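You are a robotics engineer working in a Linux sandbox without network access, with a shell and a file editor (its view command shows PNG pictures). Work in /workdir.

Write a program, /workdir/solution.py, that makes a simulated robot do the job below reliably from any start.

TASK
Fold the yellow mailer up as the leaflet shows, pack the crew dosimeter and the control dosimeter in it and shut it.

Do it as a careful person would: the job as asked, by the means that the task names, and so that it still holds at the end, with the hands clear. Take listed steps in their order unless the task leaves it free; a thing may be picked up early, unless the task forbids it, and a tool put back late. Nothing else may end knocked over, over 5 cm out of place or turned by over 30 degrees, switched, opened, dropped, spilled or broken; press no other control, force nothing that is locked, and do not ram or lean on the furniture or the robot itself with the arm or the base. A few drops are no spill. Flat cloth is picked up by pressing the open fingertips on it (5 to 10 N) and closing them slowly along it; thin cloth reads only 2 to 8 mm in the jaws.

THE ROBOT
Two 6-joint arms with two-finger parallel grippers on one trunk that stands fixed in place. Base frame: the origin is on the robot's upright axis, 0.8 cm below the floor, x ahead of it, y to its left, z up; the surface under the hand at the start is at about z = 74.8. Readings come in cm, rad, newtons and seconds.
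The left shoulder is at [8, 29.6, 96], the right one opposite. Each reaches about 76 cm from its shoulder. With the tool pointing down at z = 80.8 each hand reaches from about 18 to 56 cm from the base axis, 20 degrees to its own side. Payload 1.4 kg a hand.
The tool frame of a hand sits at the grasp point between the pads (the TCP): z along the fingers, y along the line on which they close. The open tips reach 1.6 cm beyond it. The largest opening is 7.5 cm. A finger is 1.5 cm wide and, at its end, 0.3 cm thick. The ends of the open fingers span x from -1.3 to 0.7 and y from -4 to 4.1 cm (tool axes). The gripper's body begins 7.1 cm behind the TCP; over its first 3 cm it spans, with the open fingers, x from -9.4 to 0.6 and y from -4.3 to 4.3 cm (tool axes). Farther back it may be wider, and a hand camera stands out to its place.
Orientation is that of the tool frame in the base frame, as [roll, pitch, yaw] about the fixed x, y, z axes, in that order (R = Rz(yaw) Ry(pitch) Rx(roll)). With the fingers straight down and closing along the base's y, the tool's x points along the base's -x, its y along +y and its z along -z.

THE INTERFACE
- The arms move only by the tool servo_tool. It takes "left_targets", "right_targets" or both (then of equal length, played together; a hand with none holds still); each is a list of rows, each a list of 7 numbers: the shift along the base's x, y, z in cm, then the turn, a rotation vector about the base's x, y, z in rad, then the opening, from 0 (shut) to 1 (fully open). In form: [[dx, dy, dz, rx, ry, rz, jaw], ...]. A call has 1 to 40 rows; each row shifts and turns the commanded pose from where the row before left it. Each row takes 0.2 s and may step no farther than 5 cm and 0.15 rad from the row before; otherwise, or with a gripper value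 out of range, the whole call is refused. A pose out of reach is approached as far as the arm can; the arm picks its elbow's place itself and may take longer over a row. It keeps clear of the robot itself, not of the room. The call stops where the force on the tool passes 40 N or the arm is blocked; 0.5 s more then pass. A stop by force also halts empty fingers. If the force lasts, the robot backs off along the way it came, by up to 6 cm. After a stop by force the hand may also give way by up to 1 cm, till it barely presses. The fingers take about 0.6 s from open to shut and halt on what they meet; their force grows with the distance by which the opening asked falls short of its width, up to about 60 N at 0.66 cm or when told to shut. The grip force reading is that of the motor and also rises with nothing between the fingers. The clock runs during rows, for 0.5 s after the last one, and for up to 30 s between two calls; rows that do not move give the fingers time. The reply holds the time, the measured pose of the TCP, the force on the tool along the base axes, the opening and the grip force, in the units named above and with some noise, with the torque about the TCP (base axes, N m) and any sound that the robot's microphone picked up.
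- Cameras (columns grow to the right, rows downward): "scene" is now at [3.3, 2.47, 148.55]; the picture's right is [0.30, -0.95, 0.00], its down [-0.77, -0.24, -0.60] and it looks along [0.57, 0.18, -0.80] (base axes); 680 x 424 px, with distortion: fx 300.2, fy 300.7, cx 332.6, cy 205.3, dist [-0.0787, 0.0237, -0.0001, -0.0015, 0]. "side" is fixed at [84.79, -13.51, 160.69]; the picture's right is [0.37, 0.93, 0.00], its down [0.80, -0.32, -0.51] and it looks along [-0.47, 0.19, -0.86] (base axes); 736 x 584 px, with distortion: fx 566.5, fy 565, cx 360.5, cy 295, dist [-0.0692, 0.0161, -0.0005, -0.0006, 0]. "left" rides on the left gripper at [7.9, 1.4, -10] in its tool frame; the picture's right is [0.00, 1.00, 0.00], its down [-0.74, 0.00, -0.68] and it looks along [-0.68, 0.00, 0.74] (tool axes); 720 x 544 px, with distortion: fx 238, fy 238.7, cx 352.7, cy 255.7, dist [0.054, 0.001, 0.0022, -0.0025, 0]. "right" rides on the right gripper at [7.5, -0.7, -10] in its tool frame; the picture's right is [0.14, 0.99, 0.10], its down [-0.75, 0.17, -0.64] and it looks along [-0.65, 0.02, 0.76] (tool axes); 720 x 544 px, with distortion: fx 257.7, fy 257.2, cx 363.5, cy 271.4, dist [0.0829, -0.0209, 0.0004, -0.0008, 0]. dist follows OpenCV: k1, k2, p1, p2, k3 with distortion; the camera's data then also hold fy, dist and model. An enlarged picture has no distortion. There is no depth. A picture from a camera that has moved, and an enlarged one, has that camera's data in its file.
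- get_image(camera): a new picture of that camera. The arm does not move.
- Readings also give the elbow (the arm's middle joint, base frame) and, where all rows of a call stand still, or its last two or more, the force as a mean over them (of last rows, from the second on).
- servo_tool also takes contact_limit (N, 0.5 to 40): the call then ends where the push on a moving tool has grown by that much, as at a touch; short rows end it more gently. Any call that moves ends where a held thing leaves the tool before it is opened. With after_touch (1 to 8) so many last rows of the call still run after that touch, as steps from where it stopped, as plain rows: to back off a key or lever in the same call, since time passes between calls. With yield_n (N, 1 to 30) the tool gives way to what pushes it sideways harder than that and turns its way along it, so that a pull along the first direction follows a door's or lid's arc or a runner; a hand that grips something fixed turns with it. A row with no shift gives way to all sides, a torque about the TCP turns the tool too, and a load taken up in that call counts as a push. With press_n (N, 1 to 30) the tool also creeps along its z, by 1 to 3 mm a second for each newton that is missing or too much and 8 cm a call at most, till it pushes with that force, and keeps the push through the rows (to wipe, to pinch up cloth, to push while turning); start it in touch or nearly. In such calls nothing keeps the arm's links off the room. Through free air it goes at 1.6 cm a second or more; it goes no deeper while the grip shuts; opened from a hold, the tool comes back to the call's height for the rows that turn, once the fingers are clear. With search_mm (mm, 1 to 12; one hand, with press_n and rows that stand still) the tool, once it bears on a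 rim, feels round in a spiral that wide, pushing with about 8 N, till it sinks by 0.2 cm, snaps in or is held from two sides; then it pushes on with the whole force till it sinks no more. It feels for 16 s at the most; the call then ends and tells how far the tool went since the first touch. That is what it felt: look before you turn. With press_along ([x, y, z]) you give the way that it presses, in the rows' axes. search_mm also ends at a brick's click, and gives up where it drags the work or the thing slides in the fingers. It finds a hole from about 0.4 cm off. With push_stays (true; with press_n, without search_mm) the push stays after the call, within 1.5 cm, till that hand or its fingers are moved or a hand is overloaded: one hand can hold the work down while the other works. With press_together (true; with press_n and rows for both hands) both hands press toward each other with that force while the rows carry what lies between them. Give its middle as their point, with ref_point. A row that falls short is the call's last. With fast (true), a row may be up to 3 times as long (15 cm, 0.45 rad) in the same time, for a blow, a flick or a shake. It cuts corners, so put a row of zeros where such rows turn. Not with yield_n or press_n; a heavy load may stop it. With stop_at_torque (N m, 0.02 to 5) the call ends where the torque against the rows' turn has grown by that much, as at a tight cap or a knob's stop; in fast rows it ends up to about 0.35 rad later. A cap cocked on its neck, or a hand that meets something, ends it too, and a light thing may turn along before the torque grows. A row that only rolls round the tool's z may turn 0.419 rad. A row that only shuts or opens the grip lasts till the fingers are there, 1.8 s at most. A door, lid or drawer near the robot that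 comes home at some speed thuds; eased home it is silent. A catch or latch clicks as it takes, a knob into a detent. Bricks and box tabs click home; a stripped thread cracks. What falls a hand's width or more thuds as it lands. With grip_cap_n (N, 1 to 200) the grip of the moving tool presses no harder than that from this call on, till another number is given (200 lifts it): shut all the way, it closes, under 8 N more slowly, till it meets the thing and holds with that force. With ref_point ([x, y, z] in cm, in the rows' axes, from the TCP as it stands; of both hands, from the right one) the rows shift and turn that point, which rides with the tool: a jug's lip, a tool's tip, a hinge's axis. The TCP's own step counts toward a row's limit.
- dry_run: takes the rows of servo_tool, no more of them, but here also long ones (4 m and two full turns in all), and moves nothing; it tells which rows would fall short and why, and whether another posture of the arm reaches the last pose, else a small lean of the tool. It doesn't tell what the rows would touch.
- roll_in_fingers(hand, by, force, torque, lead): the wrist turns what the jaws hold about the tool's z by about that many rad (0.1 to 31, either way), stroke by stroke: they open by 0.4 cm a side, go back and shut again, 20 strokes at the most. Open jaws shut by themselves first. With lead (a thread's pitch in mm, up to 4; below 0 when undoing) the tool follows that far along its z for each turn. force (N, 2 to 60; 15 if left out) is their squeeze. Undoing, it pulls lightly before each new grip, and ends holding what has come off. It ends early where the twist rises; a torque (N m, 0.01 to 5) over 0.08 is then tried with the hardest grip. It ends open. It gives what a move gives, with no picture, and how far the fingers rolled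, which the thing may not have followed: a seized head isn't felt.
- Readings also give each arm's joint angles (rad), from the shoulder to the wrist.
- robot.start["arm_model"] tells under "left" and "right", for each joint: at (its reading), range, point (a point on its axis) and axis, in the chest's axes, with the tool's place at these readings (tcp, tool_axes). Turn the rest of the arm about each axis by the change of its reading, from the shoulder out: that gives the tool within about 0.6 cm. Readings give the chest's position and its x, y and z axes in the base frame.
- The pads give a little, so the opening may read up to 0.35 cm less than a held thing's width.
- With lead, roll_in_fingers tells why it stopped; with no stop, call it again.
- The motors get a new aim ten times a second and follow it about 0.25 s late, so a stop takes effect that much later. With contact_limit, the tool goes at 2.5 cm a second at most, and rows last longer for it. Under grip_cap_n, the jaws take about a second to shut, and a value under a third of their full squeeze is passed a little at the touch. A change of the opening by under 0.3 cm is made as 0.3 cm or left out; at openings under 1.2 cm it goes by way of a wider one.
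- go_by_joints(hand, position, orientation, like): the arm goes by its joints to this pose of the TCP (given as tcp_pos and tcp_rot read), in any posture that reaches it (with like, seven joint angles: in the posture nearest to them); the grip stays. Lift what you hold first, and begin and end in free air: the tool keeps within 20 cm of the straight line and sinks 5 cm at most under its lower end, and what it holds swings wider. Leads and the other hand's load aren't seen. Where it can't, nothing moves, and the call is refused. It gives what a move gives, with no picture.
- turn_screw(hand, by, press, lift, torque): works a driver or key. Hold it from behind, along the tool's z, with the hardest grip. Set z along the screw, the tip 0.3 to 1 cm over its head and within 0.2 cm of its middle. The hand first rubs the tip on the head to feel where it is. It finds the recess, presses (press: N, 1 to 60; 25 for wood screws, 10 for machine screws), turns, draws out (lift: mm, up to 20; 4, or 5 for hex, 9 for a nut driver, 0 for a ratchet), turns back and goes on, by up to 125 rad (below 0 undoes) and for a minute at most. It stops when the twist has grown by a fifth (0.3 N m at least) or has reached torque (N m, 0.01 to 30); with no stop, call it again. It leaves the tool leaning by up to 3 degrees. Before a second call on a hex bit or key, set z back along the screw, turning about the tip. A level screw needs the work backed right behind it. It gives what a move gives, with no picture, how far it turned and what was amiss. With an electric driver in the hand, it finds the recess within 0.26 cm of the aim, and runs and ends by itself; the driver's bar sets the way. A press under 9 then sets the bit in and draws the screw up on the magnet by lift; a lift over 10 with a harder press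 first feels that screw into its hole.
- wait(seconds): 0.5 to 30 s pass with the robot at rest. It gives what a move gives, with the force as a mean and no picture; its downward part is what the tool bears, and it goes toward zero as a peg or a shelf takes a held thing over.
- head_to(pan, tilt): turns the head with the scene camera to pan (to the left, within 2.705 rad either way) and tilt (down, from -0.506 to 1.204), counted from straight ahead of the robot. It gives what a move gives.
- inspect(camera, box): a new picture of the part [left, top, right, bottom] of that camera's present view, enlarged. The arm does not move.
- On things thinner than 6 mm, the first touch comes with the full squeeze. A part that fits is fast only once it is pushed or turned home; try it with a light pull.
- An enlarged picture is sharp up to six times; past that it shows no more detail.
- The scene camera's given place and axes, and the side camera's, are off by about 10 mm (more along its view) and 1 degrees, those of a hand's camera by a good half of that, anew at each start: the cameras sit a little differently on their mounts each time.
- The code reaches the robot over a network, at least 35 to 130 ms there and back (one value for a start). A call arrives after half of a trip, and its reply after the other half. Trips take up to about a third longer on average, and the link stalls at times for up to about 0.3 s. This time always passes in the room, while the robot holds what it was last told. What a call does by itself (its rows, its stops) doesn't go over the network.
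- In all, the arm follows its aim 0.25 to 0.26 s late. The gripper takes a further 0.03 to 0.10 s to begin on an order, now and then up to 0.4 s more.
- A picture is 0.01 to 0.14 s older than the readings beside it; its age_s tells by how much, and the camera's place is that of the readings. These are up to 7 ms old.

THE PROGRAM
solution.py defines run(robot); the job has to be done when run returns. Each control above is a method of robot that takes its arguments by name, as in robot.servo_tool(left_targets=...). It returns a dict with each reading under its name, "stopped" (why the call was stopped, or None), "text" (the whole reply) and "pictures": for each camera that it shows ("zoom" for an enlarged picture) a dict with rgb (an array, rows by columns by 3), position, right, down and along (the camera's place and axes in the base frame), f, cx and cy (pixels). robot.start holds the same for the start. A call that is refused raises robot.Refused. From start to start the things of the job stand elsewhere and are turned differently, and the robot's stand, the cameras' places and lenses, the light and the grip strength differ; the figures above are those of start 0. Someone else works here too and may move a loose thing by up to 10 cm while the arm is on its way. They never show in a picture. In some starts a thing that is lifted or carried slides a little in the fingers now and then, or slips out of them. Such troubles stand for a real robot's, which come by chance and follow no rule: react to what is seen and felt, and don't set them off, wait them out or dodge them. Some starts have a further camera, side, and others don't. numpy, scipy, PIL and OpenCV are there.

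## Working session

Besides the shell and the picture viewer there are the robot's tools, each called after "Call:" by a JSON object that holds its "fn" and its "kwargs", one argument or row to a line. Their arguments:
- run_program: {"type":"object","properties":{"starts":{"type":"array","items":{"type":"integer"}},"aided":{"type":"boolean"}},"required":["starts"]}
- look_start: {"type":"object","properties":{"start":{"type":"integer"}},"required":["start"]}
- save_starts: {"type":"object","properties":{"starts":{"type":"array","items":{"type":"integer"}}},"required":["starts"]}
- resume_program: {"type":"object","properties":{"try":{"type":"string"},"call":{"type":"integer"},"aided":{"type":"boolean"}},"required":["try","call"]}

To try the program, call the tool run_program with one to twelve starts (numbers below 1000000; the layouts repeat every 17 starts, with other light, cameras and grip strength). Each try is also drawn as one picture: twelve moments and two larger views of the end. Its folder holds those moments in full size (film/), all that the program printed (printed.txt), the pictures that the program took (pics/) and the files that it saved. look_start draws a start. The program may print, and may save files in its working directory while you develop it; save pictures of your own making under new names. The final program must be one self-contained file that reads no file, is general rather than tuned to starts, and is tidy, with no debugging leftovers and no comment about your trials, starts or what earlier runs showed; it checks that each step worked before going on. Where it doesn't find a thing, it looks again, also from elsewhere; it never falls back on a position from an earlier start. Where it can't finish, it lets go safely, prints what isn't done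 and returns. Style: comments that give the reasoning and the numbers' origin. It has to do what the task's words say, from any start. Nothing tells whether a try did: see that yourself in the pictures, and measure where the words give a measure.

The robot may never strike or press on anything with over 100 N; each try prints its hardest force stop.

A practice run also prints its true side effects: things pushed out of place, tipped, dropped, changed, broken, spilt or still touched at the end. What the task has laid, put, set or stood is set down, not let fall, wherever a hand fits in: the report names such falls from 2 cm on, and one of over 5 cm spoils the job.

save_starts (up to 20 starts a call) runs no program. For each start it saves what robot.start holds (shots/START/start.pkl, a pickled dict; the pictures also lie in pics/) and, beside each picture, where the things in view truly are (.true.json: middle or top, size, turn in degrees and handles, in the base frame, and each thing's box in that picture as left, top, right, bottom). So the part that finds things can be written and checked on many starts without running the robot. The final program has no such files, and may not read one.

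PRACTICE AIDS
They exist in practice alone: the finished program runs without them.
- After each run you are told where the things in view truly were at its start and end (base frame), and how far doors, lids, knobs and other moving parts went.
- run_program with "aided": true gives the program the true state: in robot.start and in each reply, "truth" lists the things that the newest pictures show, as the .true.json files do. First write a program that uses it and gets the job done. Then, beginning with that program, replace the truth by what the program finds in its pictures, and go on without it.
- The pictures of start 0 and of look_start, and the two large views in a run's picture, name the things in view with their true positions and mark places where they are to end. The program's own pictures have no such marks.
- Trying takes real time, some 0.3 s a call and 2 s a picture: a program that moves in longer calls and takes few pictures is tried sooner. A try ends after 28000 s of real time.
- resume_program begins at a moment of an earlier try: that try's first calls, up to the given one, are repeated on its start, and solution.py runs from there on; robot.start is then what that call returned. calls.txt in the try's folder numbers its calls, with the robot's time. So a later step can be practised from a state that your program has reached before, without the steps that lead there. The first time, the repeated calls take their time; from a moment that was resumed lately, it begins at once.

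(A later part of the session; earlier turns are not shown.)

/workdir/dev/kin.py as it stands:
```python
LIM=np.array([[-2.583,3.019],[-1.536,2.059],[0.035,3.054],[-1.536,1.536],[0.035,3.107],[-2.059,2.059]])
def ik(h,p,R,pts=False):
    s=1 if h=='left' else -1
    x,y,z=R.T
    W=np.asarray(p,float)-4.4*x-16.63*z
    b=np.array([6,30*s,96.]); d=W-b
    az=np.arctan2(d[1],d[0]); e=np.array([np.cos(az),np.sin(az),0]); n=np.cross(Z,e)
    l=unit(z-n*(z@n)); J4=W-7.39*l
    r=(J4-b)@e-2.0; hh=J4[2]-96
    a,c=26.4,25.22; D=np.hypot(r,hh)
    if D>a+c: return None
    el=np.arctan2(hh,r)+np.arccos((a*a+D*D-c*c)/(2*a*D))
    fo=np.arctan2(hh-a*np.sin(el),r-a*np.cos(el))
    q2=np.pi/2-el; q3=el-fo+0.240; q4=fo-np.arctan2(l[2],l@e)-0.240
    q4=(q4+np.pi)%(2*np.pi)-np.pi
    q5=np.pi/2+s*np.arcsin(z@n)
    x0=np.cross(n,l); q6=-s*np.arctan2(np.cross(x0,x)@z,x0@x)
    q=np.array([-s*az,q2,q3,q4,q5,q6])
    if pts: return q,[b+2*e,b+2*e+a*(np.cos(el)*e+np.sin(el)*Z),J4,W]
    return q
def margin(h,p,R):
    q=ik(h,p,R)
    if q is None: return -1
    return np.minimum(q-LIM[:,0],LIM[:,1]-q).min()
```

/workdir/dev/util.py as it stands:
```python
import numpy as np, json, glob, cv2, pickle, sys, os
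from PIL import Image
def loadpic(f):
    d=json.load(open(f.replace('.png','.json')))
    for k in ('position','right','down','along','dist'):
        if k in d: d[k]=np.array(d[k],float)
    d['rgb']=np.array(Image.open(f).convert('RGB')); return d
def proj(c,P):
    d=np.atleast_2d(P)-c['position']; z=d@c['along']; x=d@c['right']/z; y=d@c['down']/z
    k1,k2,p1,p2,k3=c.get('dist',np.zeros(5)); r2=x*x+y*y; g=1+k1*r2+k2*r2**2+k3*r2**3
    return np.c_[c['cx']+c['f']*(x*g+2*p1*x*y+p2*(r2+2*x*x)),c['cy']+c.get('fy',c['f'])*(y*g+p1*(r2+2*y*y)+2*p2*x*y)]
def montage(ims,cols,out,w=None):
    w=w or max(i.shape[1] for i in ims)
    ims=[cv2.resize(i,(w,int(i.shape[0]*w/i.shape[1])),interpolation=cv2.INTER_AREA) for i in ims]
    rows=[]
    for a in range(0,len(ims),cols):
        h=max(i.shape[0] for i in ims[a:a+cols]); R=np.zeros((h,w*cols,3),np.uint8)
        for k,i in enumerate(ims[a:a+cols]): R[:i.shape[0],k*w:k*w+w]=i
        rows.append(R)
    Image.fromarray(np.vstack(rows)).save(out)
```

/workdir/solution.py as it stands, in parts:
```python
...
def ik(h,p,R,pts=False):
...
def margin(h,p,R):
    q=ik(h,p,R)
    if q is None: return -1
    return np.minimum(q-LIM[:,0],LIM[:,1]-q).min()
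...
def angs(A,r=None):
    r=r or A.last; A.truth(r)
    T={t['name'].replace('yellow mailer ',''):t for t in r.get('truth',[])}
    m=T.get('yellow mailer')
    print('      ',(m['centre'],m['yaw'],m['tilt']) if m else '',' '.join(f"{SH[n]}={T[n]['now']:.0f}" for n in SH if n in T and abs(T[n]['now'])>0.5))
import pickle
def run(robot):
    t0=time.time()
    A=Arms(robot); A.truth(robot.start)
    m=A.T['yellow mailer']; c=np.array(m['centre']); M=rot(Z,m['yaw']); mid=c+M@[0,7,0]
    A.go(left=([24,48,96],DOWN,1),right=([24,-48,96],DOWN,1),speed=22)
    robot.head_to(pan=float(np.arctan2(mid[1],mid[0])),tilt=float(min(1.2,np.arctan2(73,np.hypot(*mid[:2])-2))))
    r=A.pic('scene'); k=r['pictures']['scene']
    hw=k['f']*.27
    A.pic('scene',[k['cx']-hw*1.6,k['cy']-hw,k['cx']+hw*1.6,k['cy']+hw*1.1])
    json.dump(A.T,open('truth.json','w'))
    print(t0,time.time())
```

```bash
cd /workdir && python3 -c "
import sys; sys.path.insert(0,'dev')
from util import *
for s in (0,1,2,3,7,12):
    c=loadpic(f'runs/015_start{s}/pics/004_zoom.png'); print(s,c['rgb'].shape,{k:v for k,v in c.items() if k!='rgb'})
"
```

```text
0 (423, 680, 3) {'position': array([  2.34,   2.84, 147.73]), 'right': array([ 0.3785, -0.9256,  0.    ]), 'down': array([-0.7969, -0.3259, -0.5087]), 'along': array([ 0.4708,  0.1925, -0.861 ]), 'f': 733.0, 'cx': 340.7, 'cy': 202.3, 'age_s': 0.033}
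1 (423, 680, 3) {'position': array([1.6400e+00, 6.0000e-02, 1.4669e+02]), 'right': array([ 0.0093, -1.    ,  0.    ]), 'down': array([-0.9276, -0.0086, -0.3736]), 'along': array([ 0.3736,  0.0035, -0.9276]), 'f': 709.8, 'cx': 341.7, 'cy': 202.3, 'age_s': 0.046}
2 (423, 680, 3) {'position': array([  3.16,   0.36, 147.99]), 'right': array([ 0.0472, -0.9989,  0.    ]), 'down': array([-0.8417, -0.0398, -0.5385]), 'along': array([ 0.5379,  0.0254, -0.8426]), 'f': 722.7, 'cx': 341.0, 'cy': 203.4, 'age_s': 0.019}
3 (423, 680, 3) {'position': array([  2.65,   1.55, 147.64]), 'right': array([ 0.2096, -0.9778,  0.    ]), 'down': array([-0.8473, -0.1817, -0.4991]), 'along': array([ 0.488 ,  0.1046, -0.8665]), 'f': 717.4, 'cx': 341.0, 'cy': 202.1, 'age_s': 0.128}
7 (423, 680, 3) {'position': array([  2.77,  -1.94, 147.84]), 'right': array([-0.2544, -0.9671,  0.    ]), 'down': array([-0.8247,  0.217 , -0.5222]), 'along': array([ 0.505 , -0.1329, -0.8528]), 'f': 723.8, 'cx': 341.3, 'cy': 202.7, 'age_s': 0.02}
12 (423, 680, 3) {'position': array([  2.67,  -1.47, 147.65]), 'right': array([-0.1982, -0.9802,  0.    ]), 'down': array([-0.849 ,  0.1717, -0.4998]), 'along': array([ 0.4899, -0.0991, -0.8661]), 'f': 722.1, 'cx': 339.7, 'cy': 202.1, 'age_s': 0.04}
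```

View /workdir/runs/015_start2/pics/004_zoom.png

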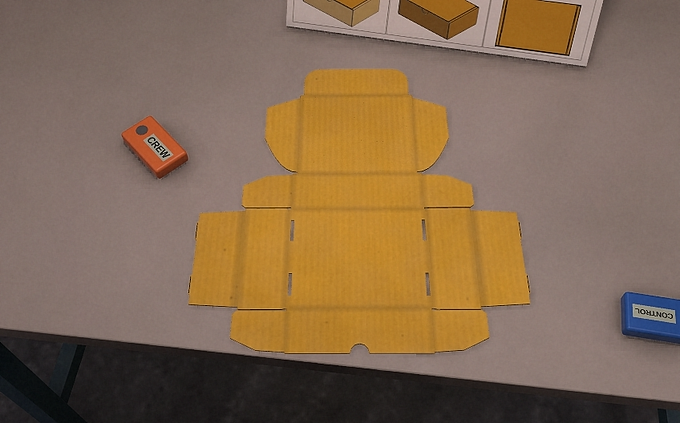

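```bash
cd /workdir && cat > dev/rect.py <<'E'
import sys; sys.path.insert(0,'/workdir/dev')
from util import *
from scipy.spatial.transform import Rotation as Rot
ims=[]
for s in (2,0,3,12):
    d=f'/workdir/runs/015_start{s}/'
    c=loadpic(d+'pics/004_zoom.png'); T=json.load(open(d+'truth.json')); m=T['yellow mailer']
    M=Rot.from_euler('z',m['yaw'],degrees=True).as_matrix(); o=np.array(m['centre'])
    k=20
    xs=np.arange(-23,23,1/k); ys=np.arange(32,-14,-1/k)
    gx,gy=np.meshgrid(xs,ys); P=o+np.c_[gx.ravel(),gy.ravel(),0*gx.ravel()+0.1]@M.T
    uv=proj(c,P).astype(np.float32)
    im=cv2.remap(c['rgb'],uv[:,0].reshape(gx.shape),uv[:,1].reshape(gx.shape),cv2.INTER_CUBIC)
    ims.append(im); print(s,m)
    for n,t in T.items():
        if 'pivot' in t: print('   ',n,(M.T@(np.array(t['pivot'])-o)).round(2),(M.T@(np.array(t['centre'])-o)).round(2))
montage(ims,2,'/tmp/a.png')
E
python3 dev/rect.py | head -40
```

```text
2 {'name': 'yellow mailer', 'centre': [41.5, 1.8, 74.5], 'size': [16.4, 12.9, 0.2], 'yaw': -86.0, 'tilt': 0, 'foot_top_z': [74.4, 74.6]}
    right front ear [ 7.88 -9.17  0.  ] [10.7  -8.97  0.  ]
    right wall top [13.33 -0.03  0.  ] [13.63 -0.05  0.  ]
    right outer wall [8.22 0.03 0.  ] [10.82 -0.06  0.  ]
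    right inner wall [13.83 -0.06  0.  ] [16.44 -0.05  0.  ]
    front wall [-0.05 -6.41  0.  ] [-0.13 -9.01  0.  ]
    right back ear [7.95 9.07 0.  ] [10.84  8.87  0.  ]
    left front ear [-8.05 -9.06  0.  ] [-10.84  -8.77   0.  ]
    back wall [0.05 6.51 0.  ] [0.04 9.12 0.  ]
    left outer wall [-8.21  0.07  0.  ] [-10.82   0.06   0.  ]
    left wall top [-13.42   0.14   0.  ] [-13.72   0.16   0.  ]
    right lid wing [ 7.47 17.92  0.  ] [ 9.4  18.29  0.  ]
    left back ear [-7.98  9.18  0.  ] [-10.8    8.98   0.  ]
    left inner wall [-13.92   0.17   0.  ] [-16.43   0.15   0.  ]
0 {'name': 'yellow mailer', 'centre': [38.9, 10.6, 74.9], 'size': [18.8, 11.8, 0.2], 'yaw': -24.0, 'tilt': 0, 'foot_top_z': [74.8, 75.0]}
    left back ear [-9.2   8.38  0.  ] [-11.76   8.23   0.  ]
    left lid wing [-8.57 16.54  0.  ] [-10.48  16.9    0.  ]
    left outer wall [-9.44  0.06  0.  ] [-11.95   0.04   0.  ]
    front wall [ 0.   -5.91  0.  ] [-0.01 -8.33  0.  ]
    left wall top [-14.37   0.06   0.  ] [-14.68   0.03   0.  ]
    left inner wall [-14.91   0.04   0.  ] [-17.32   0.06   0.  ]
    left front ear [-9.19 -8.36  0.  ] [-11.78  -8.2    0.  ]
    back wall [-0.    5.91  0.  ] [-0.03  8.42  0.  ]
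    lid [-1.000e-02  1.083e+01  0.000e+00] [ 0.03 16.65  0.  ]
    right front ear [ 9.2  -8.38  0.  ] [11.76 -8.23  0.  ]
    tuck flap [-2.000e-02  2.243e+01  0.000e+00] [-2.000e-02  2.462e+01  0.000e+00]
    right back ear [9.15 8.45 0.  ] [11.78  8.2   0.  ]
3 {'name': 'yellow mailer', 'centre': [50.0, 9.0, 74.8], 'size': [18.2, 11.4, 0.2], 'yaw': 88.0, 'tilt': 0, 'foot_top_z': [74.7, 74.9]}
    right lid wing [ 8.34 16.2   0.  ] [10.13 16.46  0.  ]
    right back ear [8.92 8.22 0.  ] [11.43  8.    0.  ]
    right inner wall [1.451e+01 1.000e-02 0.000e+00] [ 1.691e+01 -1.000e-02  0.000e+00]
    right wall top [ 1.401e+01 -1.000e-02  0.000e+00] [14.31 -0.    0.  ]
    right outer wall [9.1  0.02 0.  ] [1.161e+01 1.000e-02 0.000e+00]
    tuck flap [ 0.04 21.81  0.  ] [ 0.06 24.02  0.  ]
    lid [ 0.03 10.61  0.  ] [ 0.03 16.21  0.  ]
12 {'name': 'yellow mailer', 'centre': [46.7, -2.7, 73.8], 'size': [17.4, 10.6, 0.2], 'yaw': 149.0, 'tilt': 0, 'foot_top_z': [73.7, 73.9]}
    tuck flap [-1.000e-02  2.041e+01  0.000e+00] [ 0.   22.52  0.  ]
    left lid wing [-7.86 15.22  0.  ] [-9.63 15.45  0.  ]
    lid [ 0.03 10.05  0.  ] [-0.06 15.25  0.  ]
    right lid wing [ 7.88 15.23  0.  ] [ 9.61 15.46  0.  ]
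```

View /tmp/a.png

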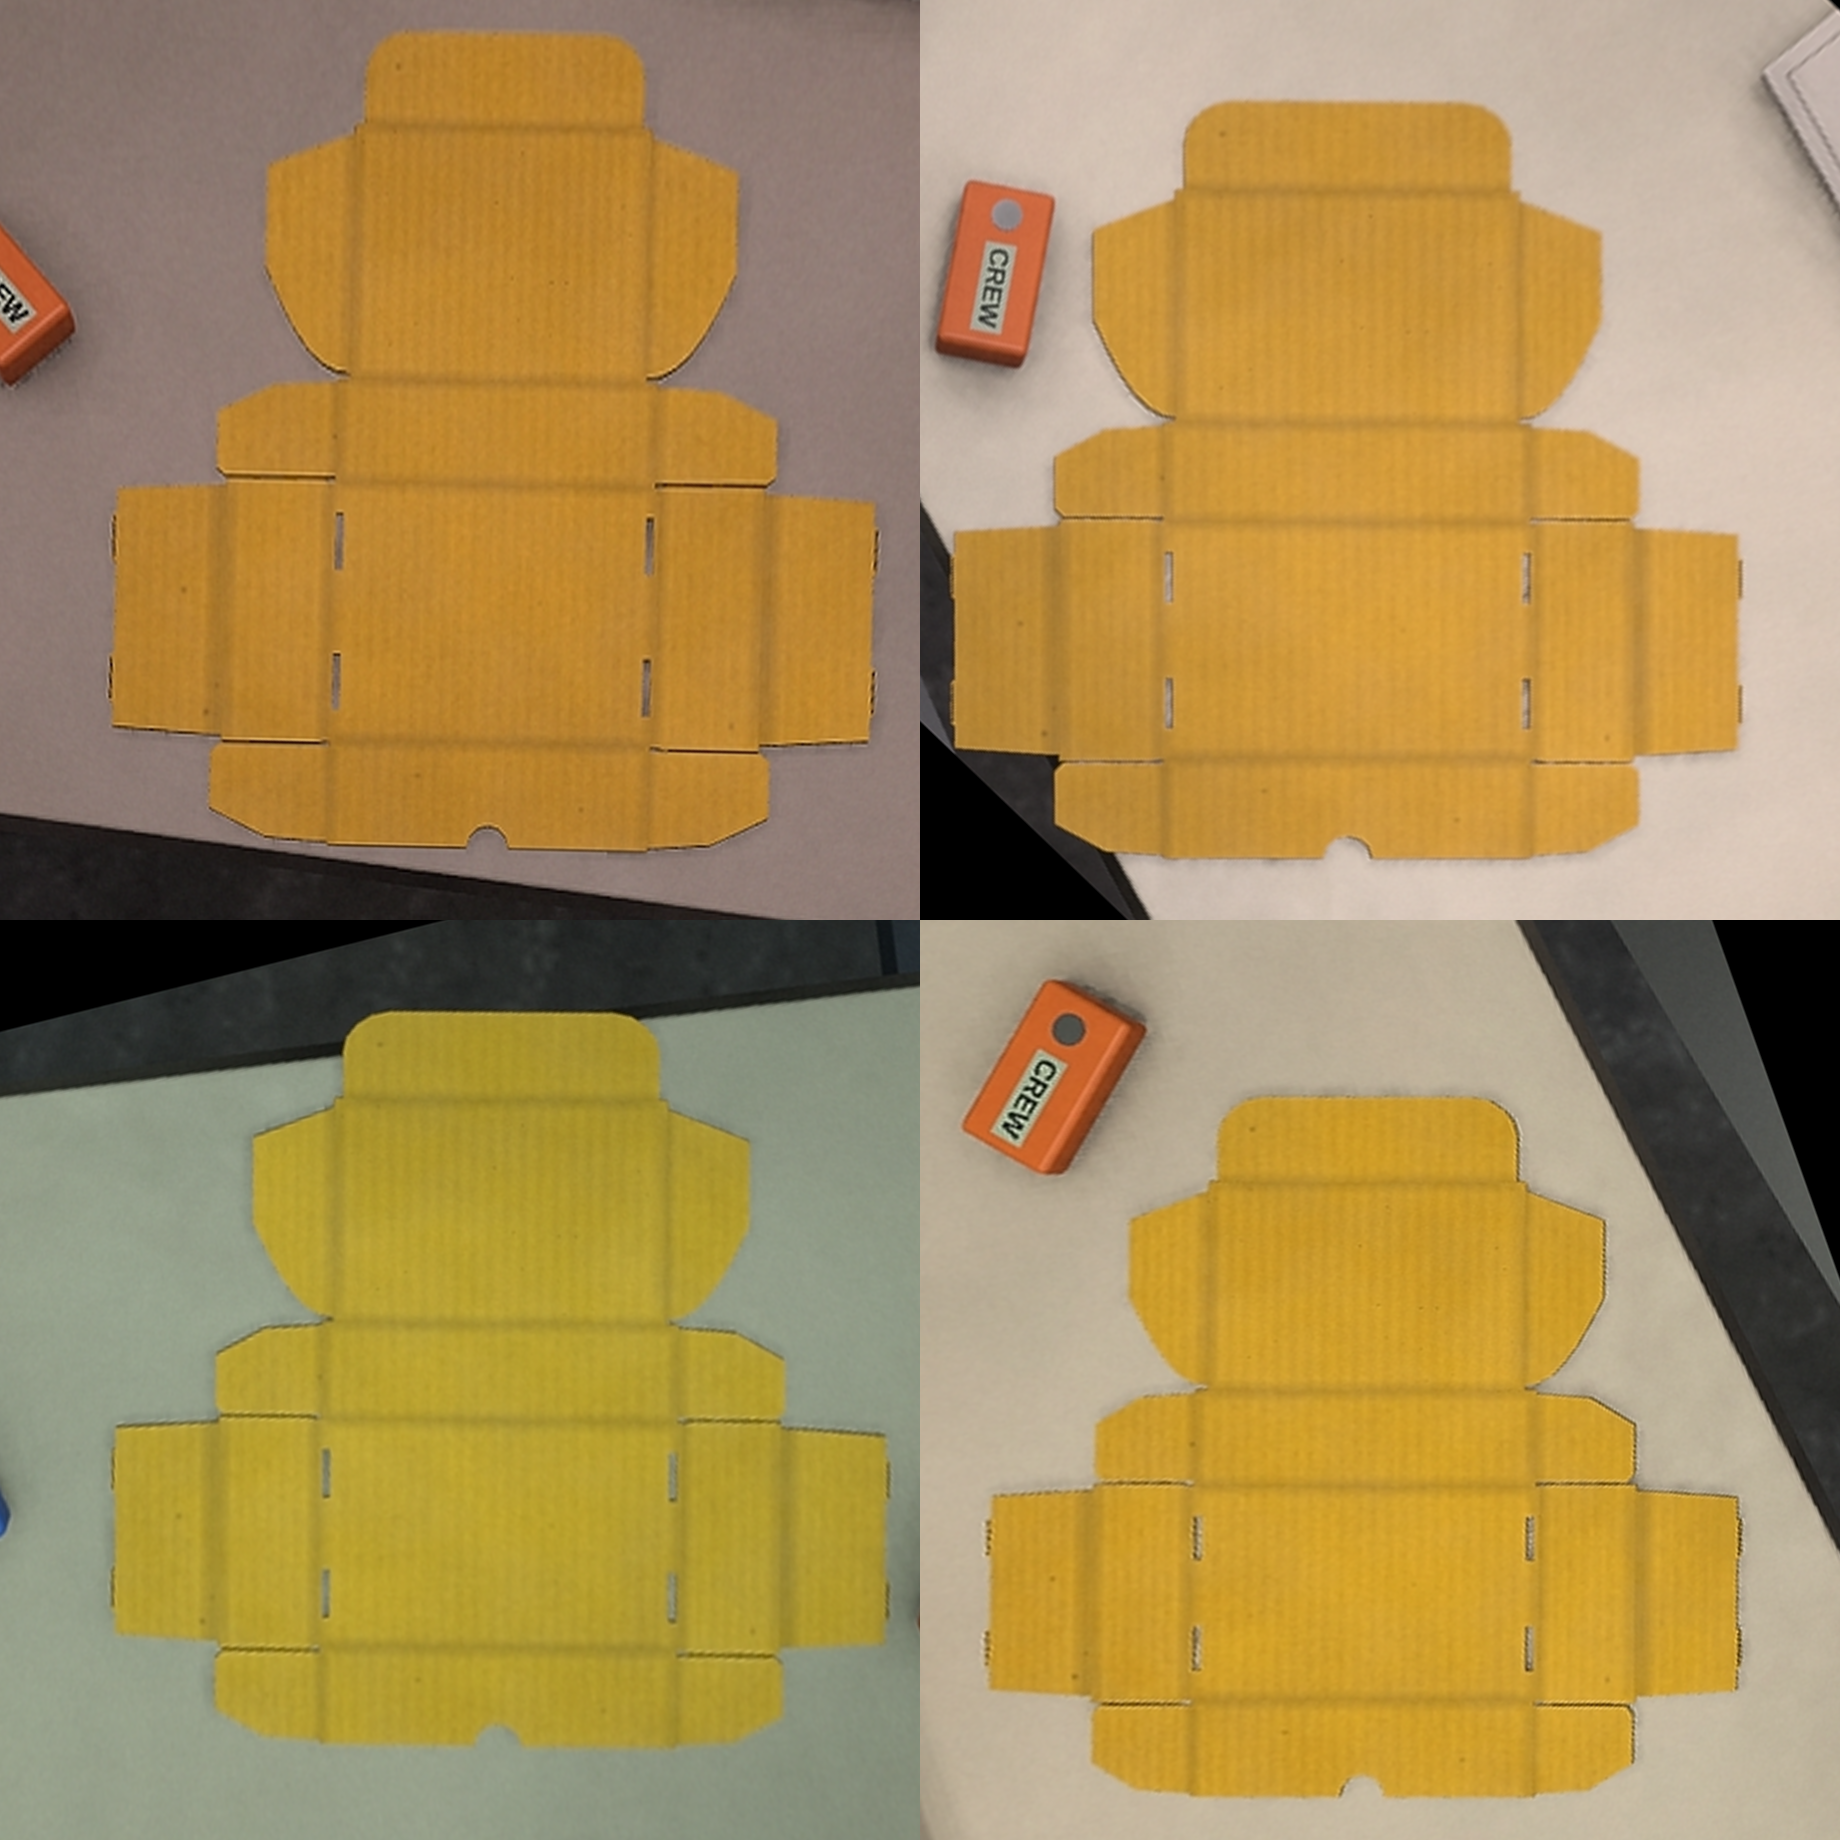

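```bash
cd /workdir
python3 - <<'E'
import pickle
s=pickle.load(open('/workdir/shots/2/start.pkl','rb'))
import json
print(json.dumps(s['arm_model'])[:2500])
E
sed -n 1,12p runs/014_start2/calls.txt | cut -c1-200
```

```text
{"left": {"at": [-0.59202, 0.08465, 0.0, 1.70117, 1.35071, 1.58214, -0.59219], "range": [[-2.58309, 3.01942], [-1.53589, 2.05949], [0.0, 0.0], [0.03491, 3.05433], [-1.53589, 1.53589], [0.03491, 3.10669], [-2.05949, 2.05949]], "point": [[6.0, 30.0, -4.09], [7.66, 31.11, 0.0], [7.66, 31.11, 0.0], [9.51, 32.36, 26.31], [30.44, 46.43, 26.94], [33.75, 48.66, 19.56], [30.46, 46.5, 16.01]], "axis": [[0.0, 0.0, -1.0], [-0.558, 0.8299, 0.0], [0.0, 0.0, 0.0], [-0.558, 0.8299, 0.0], [-0.558, 0.8299, 0.0], [0.8299, 0.558, 0.005], [0.0021, -0.0122, 0.9999]], "slides": [false, false, false, false, false, false, false], "tcp": [26.03, 46.66, 2.92], "tool_axes": [[-1.0, 0.0002, 0.0021], [0.0002, 0.9999, 0.0122], [-0.0021, 0.0122, -0.9999]]}, "right": {"at": [0.55781, 0.30142, 0.0, 1.57359, 1.25943, 1.5612, 0.55676], "range": [[-2.58309, 3.01942], [-1.53589, 2.05949], [0.0, 0.0], [0.03491, 3.05433], [-1.53589, 1.53589], [0.03491, 3.10669], [-2.05949, 2.05949]], "point": [[6.0, -30.0, -4.09], [7.7, -28.94, 0.0], [7.7, -28.94, 0.0], [14.34, -24.79, 25.21], [35.7, -11.47, 23.59], [39.1, -9.35, 16.22], [35.75, -11.4, 12.67]], "axis": [[0.0, 0.0, 1.0], [-0.5294, 0.8484, 0.0], [0.0, 0.0, 0.0], [-0.5294, 0.8484, 0.0], [-0.5294, 0.8484, 0.0], [-0.8484, -0.5294, -0.0071], [0.0009, 0.012, -0.9999]], "slides": [false, false, false, false, false, false, false], "tcp": [31.36, -11.24, -0.44], "tool_axes": [[-1.0, -0.0012, -0.001], [-0.0012, 0.9999, 0.012], [0.0009, 0.012, -0.9999]]}}
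1 1.2 s head_to
2 4.2 s servo_tool
3 6.4 s servo_tool
4 8.8 s servo_tool
5 11.7 s servo_tool
6 12.9 s servo_tool
7 14.1 s servo_tool
8 15.3 s servo_tool
9 16.5 s servo_tool
10 16.5 s inspect
11 17.9 s servo_tool
12 18.9 s servo_tool
```

```bash
cd /workdir/dev && cat > base.py <<'E'
import numpy as np, json, time, cv2, pickle
from scipy.spatial.transform import Rotation as Rot
np.set_printoptions(precision=1, suppress=True, linewidth=200)
HANDS=('left','right')
def unit(v):
    v=np.asarray(v,float); return v/np.linalg.norm(v)
def rot(axis,deg): return Rot.from_rotvec(unit(axis)*np.radians(deg)).as_matrix()
X,Y,Z=np.eye(3)
DOWN=np.diag([-1.,1,-1])
R0=np.c_[-Y,-X,-Z]
def sind(a): return np.sin(np.radians(a))
def cosd(a): return np.cos(np.radians(a))
def frame(z,x):
    z=unit(z); x=unit(np.asarray(x,float)-z*np.dot(x,z)); return np.c_[x,np.cross(z,x),z]
RESUME=None
def say(*a):
    with open('log.txt','a') as f: print(*a,file=f)
class Arms:
    def __init__(s,robot):
        s.robot=robot; s.last=robot.start; s.hist=[]; s.T={}
        if 'left_tcp_pos' not in s.last: s.last=robot.wait(seconds=0.5)
        s.cmd={h:s.pose(h) for h in HANDS}
        s.jaw={h:min(1,max(0,s.last[h+'_finger_gap']/7.5)) for h in HANDS}
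        if RESUME: s.cmd={h:(np.array(RESUME['cmd'][h][0]),np.array(RESUME['cmd'][h][1])) for h in HANDS}; s.jaw=RESUME['jaw']
        s.truth(robot.start)
    def pose(s,h):
        return np.array(s.last[h+'_tcp_pos'],float),Rot.from_euler('xyz',s.last[h+'_tcp_rot']).as_matrix()
    def force(s,h): return np.array(s.last[h+'_contact_force'],float)
    def go(s,speed=15,turn=0.6,hold=0,tag='',**kw):
        paths={h:kw.pop(h) for h in HANDS if h in kw}
        paths={h:(p if isinstance(p,list) else [p]) for h,p in paths.items()}
        n=max(len(p) for p in paths.values())
        cur={h:(*s.cmd[h],s.jaw[h]) for h in paths}
        rows={h:[] for h in paths}; ends={h:[] for h in paths}
        for i in range(n):
            seg={}; k=1
            for h,p in paths.items():
                w=p[min(i,len(p)-1)]; w=tuple(w)+(None,)*(3-len(w))
                p0,R0,j0=cur[h]
                p1=p0 if w[0] is None else np.asarray(w[0],float); R1=R0 if w[1] is None else w[1]; j1=j0 if w[2] is None else w[2]
                rv=Rot.from_matrix(R1@R0.T).as_rotvec()
                k=max(k,int(np.ceil(np.linalg.norm(p1-p0)/(speed*.2)-1e-6)),int(np.ceil(np.linalg.norm(rv)/(turn*.2)-1e-6)),int(np.ceil(abs(j1-j0)/.3)))
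                seg[h]=(p0,R0,j0,p1-p0,rv,j1); cur[h]=(p1,R1,j1)
            for h,(p0,R0,j0,d,rv,j1) in seg.items():
                for m in range(1,k+1):
                    j=j0+(j1-j0)*m/k
                    rows[h].append([*map(float,d/k),*map(float,rv/k),float(np.clip(j,0,1))])
                    ends[h].append((p0+d*m/k,Rot.from_rotvec(rv*m/k).as_matrix()@R0,j))
        for h in paths:
            ms=[margin(h,e[0],e[1]) for e in ends[h]]; i=int(np.argmin(ms))
            if ms[i]<0.03: print('IK!',tag,h,i,len(ms),ms[i],ik(h,*ends[h][i][:2]))
            for _ in range(hold): rows[h].append([0.]*6+[rows[h][-1][6]]); ends[h].append(ends[h][-1])
        N=len(rows[h])
        for a in range(0,N,40):
            s.last=s.robot.servo_tool(**{h+'_targets':rows[h][a:a+40] for h in paths},**kw)
            for h in paths:
                e=ends[h][min(a+40,N)-1]; s.cmd[h]=e[:2]; s.jaw[h]=e[2]
            if s.last['stopped'] or 'out of reach' in s.last['text']:
                if 'contact_limit' not in kw: print('STOPPED',tag,s.extra())
                for h in HANDS: s.cmd[h]=s.pose(h)
                break
        s.log(tag,list(paths))
        return s.last['stopped']
    def extra(s):
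        known=('t:','left_','right_','left joints','right joints','chest','head pan')
        return [l for l in s.last['text'].split('\n') if not l.startswith(known)]
    def log(s,tag,hs=HANDS):
        r=s.last; out=f"{r['t']:.1f} {tag}"; s.truth(r)
        for h in hs:
            p,R=s.pose(h)
            out+=f" | {h[0]} e{p-s.cmd[h][0]} F{np.array(r[h+'_contact_force']).round(0)} g{r[h+'_finger_gap']}"
        say(out,*[e[:90] for e in s.extra()],'::',angs(r))
        s.hist.append(dict(tag=tag,cmd=dict(s.cmd),jaw=dict(s.jaw),**{k:v for k,v in r.items() if k!='pictures'}))
        pickle.dump(s.hist,open('hist.pkl','wb'))
    def truth(s,r):
        for t in r.get('truth',[]): s.T[t['name'].replace('yellow mailer ','')]=t
        return r
    def pic(s,cam,box=None):
        r=s.robot.get_image(camera=cam) if box is None else s.robot.inspect(camera=cam,box=[int(b) for b in box])
        s.truth(r)
        return r
E
cat > aid.py <<'E'
SH={'front wall':'F','back wall':'B','lid':'lid','tuck flap':'tuck'}
for a in ('left','right'):
    for n,k in (('front ear','fe'),('back ear','be'),('outer wall','O'),('wall top','T'),('inner wall','I'),('lid wing','W')): SH[a+' '+n]=a[0]+k
def angs(r):
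    T={t['name'].replace('yellow mailer ',''):t for t in r.get('truth',[])}
    m=T.get('yellow mailer')
    return (f"{m['centre']} {m['yaw']:.0f}/{m['tilt']} " if m else '')+' '.join(f"{SH[n]}={T[n]['now']:.0f}" for n in SH if n in T and abs(T[n]['now'])>1.5)
class Box:
    def __init__(b,A,H): b.A=A; b.H=H; b.update()
    def update(b):
        m=b.A.T['yellow mailer']; b.L,b.W=m['size'][:2]; b.o=np.array([*m['centre'][:2],m['foot_top_z'][0]]); b.M=rot(Z,m['yaw'])
    def at(b,s,tip,lean=0,az=0,pitch=0,gap=0,finger=0,spin=0):
        # tip=(u,y,z), u=s*x; finger +1 inner/upper, -1 outer/lower
        R=rot(Z,-s*az)@rot(Y,s*lean)@rot(X,pitch)@R0@rot(Z,s*spin)
        p=np.array([s*tip[0],tip[1],tip[2]])-1.6*R[:,2]-s*finger*gap/2*R[:,1]
        return b.o+b.M@p,b.M@R,gap/7.5
    def snap(b,cams=('side',),size=26):
        for cam in cams:
            c=b.cams[cam]; d=b.o+6*Z-np.array(c['position']); z=d@c['along']; u=c['cx']+c['f']*(d@c['right'])/z; v=c['cy']+c['f']*(d@c['down'])/z
            hw=c['f']*size/z; h,w=c['shape']
            b.A.pic(cam,[max(0,u-hw),max(0,v-hw*.8),min(w,u+hw),min(h,v+hw*.8)])
    def getcams(b):
        b.cams={}
        for cam in ('side','scene'):
            c=dict(b.A.pic(cam)['pictures'][cam]); c['shape']=c.pop('rgb').shape[:2]; b.cams[cam]=c
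HN={1:'right',-1:'left'}
E
cat > mk.py <<'E'
#!/usr/bin/env python3
# mk.py [-r try:call] files...
import sys,pickle,glob,py_compile
a=sys.argv[1:]; extra=''
if a[0]=='-r':
    tr,call=a[1].split(':'); a=a[2:]
    d=glob.glob(f'/workdir/runs/{tr}*')[0]
    L=open(d+'/calls.txt').read().strip().split('\n')
    H=pickle.load(open(d+'/hist.pkl','rb'))
    if not call.isdigit():
        t=[h for h in H if h['tag']==call][-1]['t']
        call=min([l for l in L if 'servo' in l or 'wait' in l],key=lambda l:abs(float(l.split()[1])-t)).split()[0]
    t=float([l for l in L if l.split()[0]==call][0].split()[1])
    h=[h for h in H if h['t']<=t+0.3][-1]
    extra='\nRESUME='+repr(dict(cmd={k:(v[0].tolist(),v[1].tolist()) for k,v in h['cmd'].items()},jaw={k:float(v) for k,v in h['jaw'].items()}))+'\n'
    print(d.split('/')[-1],'call',call,h['tag'],h['t'],t)
open('/workdir/solution.py','w').write('\n'.join(open('/workdir/dev/'+f).read() for f in a)+extra)
py_compile.compile('/workdir/solution.py',doraise=True)
E
chmod +x mk.py
cat > /tmp/t.py <<'E'
for f in ('base','kin','aid'): exec(open(f'/workdir/dev/{f}.py').read())
np.set_printoptions(precision=2)
b=Box.__new__(Box); b.L,b.W,b.H=L,W,H=16.4,12.9,5.2; b.M=rot(Z,-90)
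for x0 in (35,38,41,44):
    b.o=np.array([x0,0,74.])
    print('x0',x0)
    for n,s,tip,kw in [('wing az0',1,(L/2+4,W/2+H+.5*W,0),dict(lean=58)),('wing az20',1,(L/2+4,W/2+H+.5*W,0),dict(lean=58,az=20)),('wing in az20',1,(L/2-2,W/2+H+.5*W,5),dict(lean=78,az=20)),
        ('back',1,(L/2-2,W/2+3,4),dict(lean=78)),('hold',-1,(0,-W/2+2.5,0),dict(lean=45,az=60)),('front az60',1,(4,-W/2-H-1,0),dict(lean=58,az=60)),('front az90',1,(4,-W/2-H-1,0),dict(lean=58,az=90)),
        ('lidgrip',1,(L/2-3,W/2,12),dict(lean=90,spin=90)),('lidgrip-',1,(L/2-3,W/2,12),dict(lean=90,spin=-90)),('P30',1,(L/2,0,2),dict(pitch=30)),('tuck',1,(0,W/2,20),dict(az=90))]:
        p,R,_=b.at(s,tip,**kw); print('  ',n,ik(HN[s],p,R),round(margin(HN[s],p,R),2), 'camz %.1f'%R[2,0])
E
python3 /tmp/t.py
```

```text
x0 35
   wing az0 [0.05 1.38 0.85 0.85 0.56 0.09] 0.53 camz 0.0
   wing az20 [ 0.04  1.07  1.57 -0.05  0.67  0.66] 0.63 camz 0.0
   wing in az20 [ 0.12  1.12  1.72 -0.83  0.51  1.18] 0.48 camz 0.0
   back [ 0.14  1.06  1.72 -0.22  0.25  0.59] 0.22 camz 0.0
   hold [ 0.89  0.63  2.64 -0.88  1.82  1.83] 0.23 camz 0.0
   front az60 [ 1.23  1.1   2.96 -1.81  2.15  1.99] -0.27 camz 0.0
   front az90 [ 1.53  0.7   2.6  -0.22  2.58  3.06] -1.0 camz 0.0
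   lidgrip [ 0.18  1.15  2.13 -1.71  0.18  3.14] -1.08 camz 1.0
   lidgrip- [ 0.18  0.8   2.27 -1.5   0.18 -0.  ] 0.04 camz -1.0
   P30 [0.74 0.43 2.25 0.06 1.92 0.67] 0.81 camz -0.5
   tuck [0.63 0.69 1.   1.46 1.57 2.2 ] -0.14 camz 0.0
x0 38
   wing az0 None -1 camz 0.0
   wing az20 [0.04 1.16 1.37 0.07 0.67 0.65] 0.63 camz 0.0
   wing in az20 [ 0.11  1.18  1.54 -0.71  0.51  1.18] 0.47 camz 0.0
   back [ 0.13  1.13  1.54 -0.07  0.25  0.56] 0.21 camz 0.0
   hold [ 0.8   0.65  2.56 -0.83  1.77  1.77] 0.29 camz 0.0
   front az60 [ 1.06  1.07  2.92 -1.8   2.02  1.87] -0.26 camz 0.0
   front az90 [ 1.39  0.71  2.64 -0.49  2.56  2.81] -0.75 camz 0.0
   lidgrip [ 0.17  1.17  2.   -1.6   0.17  3.14] -1.08 camz 1.0
   lidgrip- [ 0.17  0.84  2.14 -1.41  0.17 -0.  ] 0.13 camz -1.0
   P30 [0.68 0.49 2.15 0.08 1.89 0.62] 0.9 camz -0.5
   tuck [0.59 0.84 0.73 1.57 1.57 2.16] -0.1 camz 0.0
x0 41
   wing az0 None -1 camz 0.0
   wing az20 [0.03 1.26 1.13 0.21 0.67 0.65] 0.63 camz 0.0
   wing in az20 [ 0.11  1.26  1.35 -0.59  0.5   1.17] 0.46 camz 0.0
   back [0.12 1.22 1.32 0.08 0.24 0.53] 0.21 camz 0.0
   hold [ 0.73  0.67  2.47 -0.77  1.72  1.72] 0.34 camz 0.0
   front az60 [ 0.91  1.02  2.87 -1.73  1.9   1.79] -0.19 camz 0.0
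   front az90 [ 1.26  0.74  2.66 -0.71  2.51  2.6 ] -0.54 camz 0.0
   lidgrip [ 0.16  1.2   1.86 -1.49  0.16  3.14] -1.08 camz 1.0
   lidgrip- [ 0.16  0.89  1.99 -1.31  0.16 -0.  ] 0.12 camz -1.0
   P30 [0.63 0.55 2.04 0.11 1.87 0.57] 1.01 camz -0.5
   tuck None -1 camz 0.0
x0 44
   wing az0 None -1 camz 0.0
   wing az20 [0.03 1.41 0.81 0.38 0.66 0.65] 0.63 camz 0.0
   wing in az20 [ 0.1   1.36  1.11 -0.44  0.49  1.17] 0.46 camz 0.0
   back [0.11 1.33 1.06 0.25 0.24 0.51] 0.2 camz 0.0
   hold [ 0.67  0.7   2.37 -0.71  1.67  1.67] 0.39 camz 0.0
   front az60 [ 0.8   0.97  2.81 -1.63  1.8   1.72] -0.09 camz 0.0
   front az90 [ 1.14  0.77  2.64 -0.85  2.45  2.43] -0.37 camz 0.0
   lidgrip [ 0.15  1.24  1.71 -1.38  0.15  3.14] -1.08 camz 1.0
   lidgrip- [ 0.15  0.95  1.84 -1.22  0.15 -0.  ] 0.11 camz -1.0
   P30 [0.59 0.62 1.92 0.15 1.85 0.52] 1.13 camz -0.5
   tuck None -1 camz 0.0
```

```bash
cd /workdir/dev && cat > steps.py <<'E'
def park(A,robot,b):
    A.go(left=([26,36,98],DOWN,0),right=([26,-36,98],DOWN,0),speed=22,tag='park')
    robot.head_to(pan=float(np.arctan2(b.o[1],b.o[0])),tilt=1.05)
    b.getcams()
def hold(A,b,s,tip,depth=3.5,**kw):
    h=HN[s]; t=np.array([*tip,0.])
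    A.go(**{h:[b.at(s,t+[0,0,9],**kw),b.at(s,t+[0,0,1.2],**kw)]},tag='hold above')
    A.go(**{h:b.at(s,t-[0,0,depth],**kw)},speed=4,hold=2,tag='hold')
    b.update()
def edge_lift(A,b,s,edge,inward,push=2.4,up=3.0,**kw):
    h=HN[s]; e=np.array([*edge,0.]); n=np.array([*inward,0.]); kw=dict(lean=58,gap=7.5,finger=-1,**kw)
    A.go(**{h:[b.at(s,e-2*n+8*Z,**kw),b.at(s,e-2*n+1.5*Z,**kw)]},tag='edge above')
    A.go(**{h:b.at(s,e-1.5*n-.2*Z,**kw)},speed=4,tag='edge down')
    A.go(**{h:b.at(s,e+push*n-.2*Z,**kw)},speed=4,tag='edge push')
    A.go(**{h:b.at(s,e+push*n+up*Z,**kw)},speed=5,tag='edge up')
    b.snap()
    A.go(**{h:b.at(s,e-2*n+(up+.5)*Z,**kw)},speed=8,tag='edge off')
    b.update()
E
cat > e4.py <<'E'
def run(robot):
    A=Arms(robot); b=Box(A,5.2); L,W,H=b.L,b.W,b.H
    park(A,robot,b)
    hold(A,b,-1,(1,-W/2+2.5),lean=45,az=60)
    ye=W/2+H+.54*W; xh=L/2-.8; xe=xh+.8*H
    edge_lift(A,b,1,(xe,ye),(-1,0),az=15)
    k=dict(az=15)
    A.go(right=[b.at(1,(xe+1.5,ye,1.5),lean=58,**k),b.at(1,(xe+1,ye,.5),lean=58,**k)],hold=2,tag='before')
    A.go(right=[b.at(1,(xh+2,ye,.5),lean=58,**k)],speed=4,tag='under'); b.snap()
    A.go(right=[b.at(1,(xh+1.2,ye-.5,4.5),lean=75,**k)],speed=4,tag='lifted'); b.snap()
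    A.go(right=[b.at(1,(xh-1.5,ye-2,5),lean=78,**k)],speed=4,tag='in'); b.snap()
    A.go(right=[b.at(1,(L/2-2.5,W/2+3,3.6),lean=75,az=5)],speed=5,tag='to wall'); b.snap()
    def arc(a,lean,r=3.8,off=.6): return b.at(1,(L/2-2.5,W/2+r*cosd(a)+off*sind(a),.1+r*sind(a)-off*cosd(a)),lean=lean,az=5)
    A.go(right=[arc(75,72),arc(90,70),arc(110,65),arc(128,58)],speed=5,tag='128'); b.snap()
    A.go(left=[b.at(-1,(1,-W/2+2.5,.8),lean=45,az=60),b.at(-1,(16,-W/2-3,4),lean=45,az=40)],tag='holder off'); b.snap()
    A.go(right=[arc(150,50),arc(172,45)],speed=4,tag='172'); b.snap()
    p,R,j=arc(172,45,r=3.8)
    A.go(right=(p-3*Z,R,j),speed=4,hold=5,tag='press'); b.snap()
    A.go(right=[arc(172,45),arc(140,55),arc(110,65),arc(85,70)],speed=5,tag='released')
    A.go(right=b.at(1,(L/2+10,W/2+2,5),lean=65,az=5),tag='out'); b.snap(('side','scene'))
E
./mk.py base.py kin.py aid.py steps.py e4.py
```

```text
(no output)
```

Call:
{"fn": "run_program", "kwargs": {
  "starts": [2],
  "aided": true
}}

```text
start 2: the program ran to its end; ended at 38 s after 33 calls; force stops 0; side effects: cm box is still touched; picture: runs/016_start2/film.png
truly, at the start (base frame, cm): yellow mailer middle [41.5, 1.8, 74.5], turned -86.0 degrees; crew dosimeter middle [55.3, 28.2, 75.4], turned -135.0 degrees; yellow mailer inside top [42.0, 1.9, 74.6], turned -86.0 degrees; control dosimeter middle [35.5, -31.3, 75.4], turned 84.0 degrees; yellow mailer right front ear middle [33.3, -9.5, 74.5], turned to -0.0 degrees (shut 90.0, open 0.0); yellow mailer right wall top middle [42.4, -11.8, 74.5], turned to 0.0 degrees (shut 90.0, open 0.0); yellow mailer right outer wall middle [42.2, -9.0, 74.5], turned to 0.0 degrees (shut 90.0, open 0.0); yellow mailer right inner wall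 middle [42.6, -14.6, 74.5], turned to 0.0 degrees (shut 90.0, open 0.0); yellow mailer front wall middle [32.5, 1.3, 74.5], turned to 0.0 degrees (shut 90.0, open 0.0); yellow mailer right back ear middle [51.1, -8.4, 74.5], turned to 0.0 degrees (shut 90.0, open 0.0); yellow mailer left front ear middle [32.0, 12.0, 74.5], turned to -0.0 degrees (shut 90.0, open 0.0); yellow mailer back wall middle [50.6, 2.4, 74.5], turned to -0.0 degrees (shut 90.0, open 0.0); yellow mailer left outer wall middle [40.8, 12.6, 74.5], turned to 0.0 degrees (shut 90.0, open 0.0); yellow mailer left wall top middle [40.7, 15.5, 74.5], turned to 0.0 degrees (shut 90.0, open 0.0); yellow mailer right lid wing middle [60.4, -6.3, 74.5], turned to 0.0 degrees (shut 90.0, open 0.0); yellow mailer left back ear middle [49.7, 13.2, 74.5], turned to 0.0 degrees (shut 90.0, open 0.0)
truly, at the end (base frame, cm): yellow mailer middle [37.1, 10.9, 74.5], turned -94.0 degrees; crew dosimeter middle [55.3, 28.2, 75.4], turned -135.0 degrees; yellow mailer inside top [37.5, 10.9, 74.6], turned -94.0 degrees; control dosimeter middle [35.5, -31.3, 75.4], turned 84.0 degrees; yellow mailer front wall middle [28.1, 11.5, 74.5], turned to 0.1 degrees (shut 90.0, open 0.0); yellow mailer left outer wall middle [37.7, 21.7, 74.5], turned to 0.0 degrees (shut 90.0, open 0.0); yellow mailer left front ear middle [28.8, 22.2, 74.5], turned to 0.1 degrees (shut 90.0, open 0.0); yellow mailer left wall top middle [37.9, 24.5, 74.5], turned to -0.0 degrees (shut 90.0, open 0.0); yellow mailer left inner wall middle [38.1, 27.3, 74.5], turned to -0.0 degrees (shut 90.0, open 0.0); yellow mailer back wall middle [46.1, 10.3, 74.5], turned to 0.0 degrees (shut 90.0, open 0.0); yellow mailer left back ear middle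 [46.6, 21.1, 74.5], turned to 0.0 degrees (shut 90.0, open 0.0); yellow mailer right outer wall middle [36.4, 0.1, 74.5], turned to 0.0 degrees (shut 90.0, open 0.0); yellow mailer right front ear middle [27.5, 0.7, 74.6], turned to 0.1 degrees (shut 90.0, open 0.0); yellow mailer right wall top middle [36.2, -2.7, 74.5], turned to -0.0 degrees (shut 90.0, open 0.0); yellow mailer right back ear middle [45.3, -0.4, 74.5], turned to 0.1 degrees (shut 90.0, open 0.0); yellow mailer right lid wing middle [54.7, 0.5, 74.5], turned to 0.0 degrees (shut 90.0, open 0.0)
truly, parts that move: yellow mailer right front ear turns from 90 (shut) to 0 (open) degrees: -0 at the start, -0 to 0.1 on the way, 0.1 at the end; yellow mailer right wall top turns from 90 (shut) to 0 (open) degrees: 0 at the start, 0 to 0 on the way, -0 at the end; yellow mailer right outer wall turns from 90 (shut) to 0 (open) degrees: 0 at the start, 0 to 0 on the way, 0 at the end; yellow mailer right inner wall turns from 90 (shut) to 0 (open) degrees: 0 at the start, 0 to 0 on the way, -0 at the end; yellow mailer front wall turns from 90 (shut) to 0 (open) degrees: 0 at the start, 0 to 0.1 on the way, 0.1 at the end; yellow mailer right back ear turns from 90 (shut) to 0 (open) degrees: 0 at the start, 0 to 0.1 on the way, 0.1 at the end; yellow mailer left front ear turns from 90 (shut) to 0 (open) degrees: -0 at the start, -0 to 0.1 on the way, 0.1 at the end; yellow mailer back wall turns from 90 (shut) to 0 (open) degrees: -0 at the start, -0 to -0 on the way, 0 at the end
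IK! edge above right 14 19 -1 None
STOPPED edge above ["right hand out of reach, approached as far as the arm can: row 15 (row 15: the arm can't take that pose from this posture; short by 0.6 cm and 0.017 rad)"]
IK! edge down right 1 13 -1 None
STOPPED edge down ['right hand out of reach, approached as far as the arm can: row 5 (row 5: the arm is stretched; short by 0.8 cm and 0.0 rad)']
IK! edge push right 1 12 -1 None
STOPPED edge push ['right hand out of reach, approached as far as the arm can: row 6 (row 6: the arm is stretched; short by 0.8 cm and 0.0 rad)']
IK! edge up right 0 4 -1 None
STOPPED edge up ['right hand out of reach, approached as far as the arm can: row 2 (row 2: the arm is stretched; short by 1.0 cm and 0.0 rad)']
IK! edge off right 0 2 -1 None
STOPPED edge off ['right hand out of reach, approached as far as the arm can: row 1 (row 1: the arm is stretched; short by 1.1 cm and 0.017 rad)']
IK! before right 0 5 -1 None
STOPPED before ['right hand out of reach, approached as far as the arm can: row 2 (row 2: the arm is stretched; short by 1.6 cm and 0.0 rad)']
IK! under right 0 7 -1 None
STOPPED under ['right hand out of reach, approached as far as the arm can: row 4 (row 4: the arm is stretched; short by 0.9 cm and 0.0 rad)']
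STOPPED holder off ["left hand out of reach, approached as far as the arm can: row 7 (row 7: the arm would meet the robot's body; short by 0.6 cm and 0.017 rad)"]
```

```bash
cd /workdir && head -5 runs/016_start2/log.txt; cat > dev/e5.py <<'E'
def run(robot):
    A=Arms(robot); b=Box(A,5.2); z=b.o[2]
    park(A,robot,b)
    b.o=np.array([41.5,0,z]); b.M=rot(Z,-90)
    for kw in (dict(),dict(pitch=30),dict(lean=45),dict(lean=45,az=50)):
        t=np.array([27,1.5,0.])
        f=lambda dz:dict(left=b.at(-1,t+[0,-2,dz],**kw),right=b.at(1,t+[-3,5,dz],**kw))
        A.go(**f(8),tag='high',hold=3)
        for dz in (1.5,0,-1.5,-3,-4.5,-3,-1.5,0,1.5):
            A.go(**f(dz),speed=4,hold=3,tag=f'd{dz}')
        A.go(**f(8),tag='high',hold=3)
E
cd dev; ./mk.py base.py kin.py aid.py steps.py e5.py
```

```text
1.8 park | l e[-0.1  0.1  0. ] F[1. 0. 0.] g0.0 | r e[ 0.1 -0.1 -0.1] F[ 2. -1.  0.] g0.0 :: [41.5, 1.8, 74.5] -86/0 
7.0 hold above | l e[ 0.4 -0.3  0.7] F[-0. -0.  3.] g0.0 :: [41.7, 1.7, 74.5] -86/0 
9.2 hold | l e[ 2.9 -2.4  5.1] F[-3.  2.  8.] g0.0 :: [42.6, 1.1, 74.5] -86/0 
12.9 edge above | r e[0. 0. 0.] F[-2. -0.  1.] g7.0 right hand out of reach, approached as far as the arm can: row 15 (row 15: the arm can't t :: [42.6, 1.1, 74.5] -86/0 
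14.4 edge down | r e[0. 0. 0.] F[-1. -0.  0.] g7.5 right hand out of reach, approached as far as the arm can: row 5 (row 5: the arm is stretc :: [42.6, 1.1, 74.5] -86/0 
```

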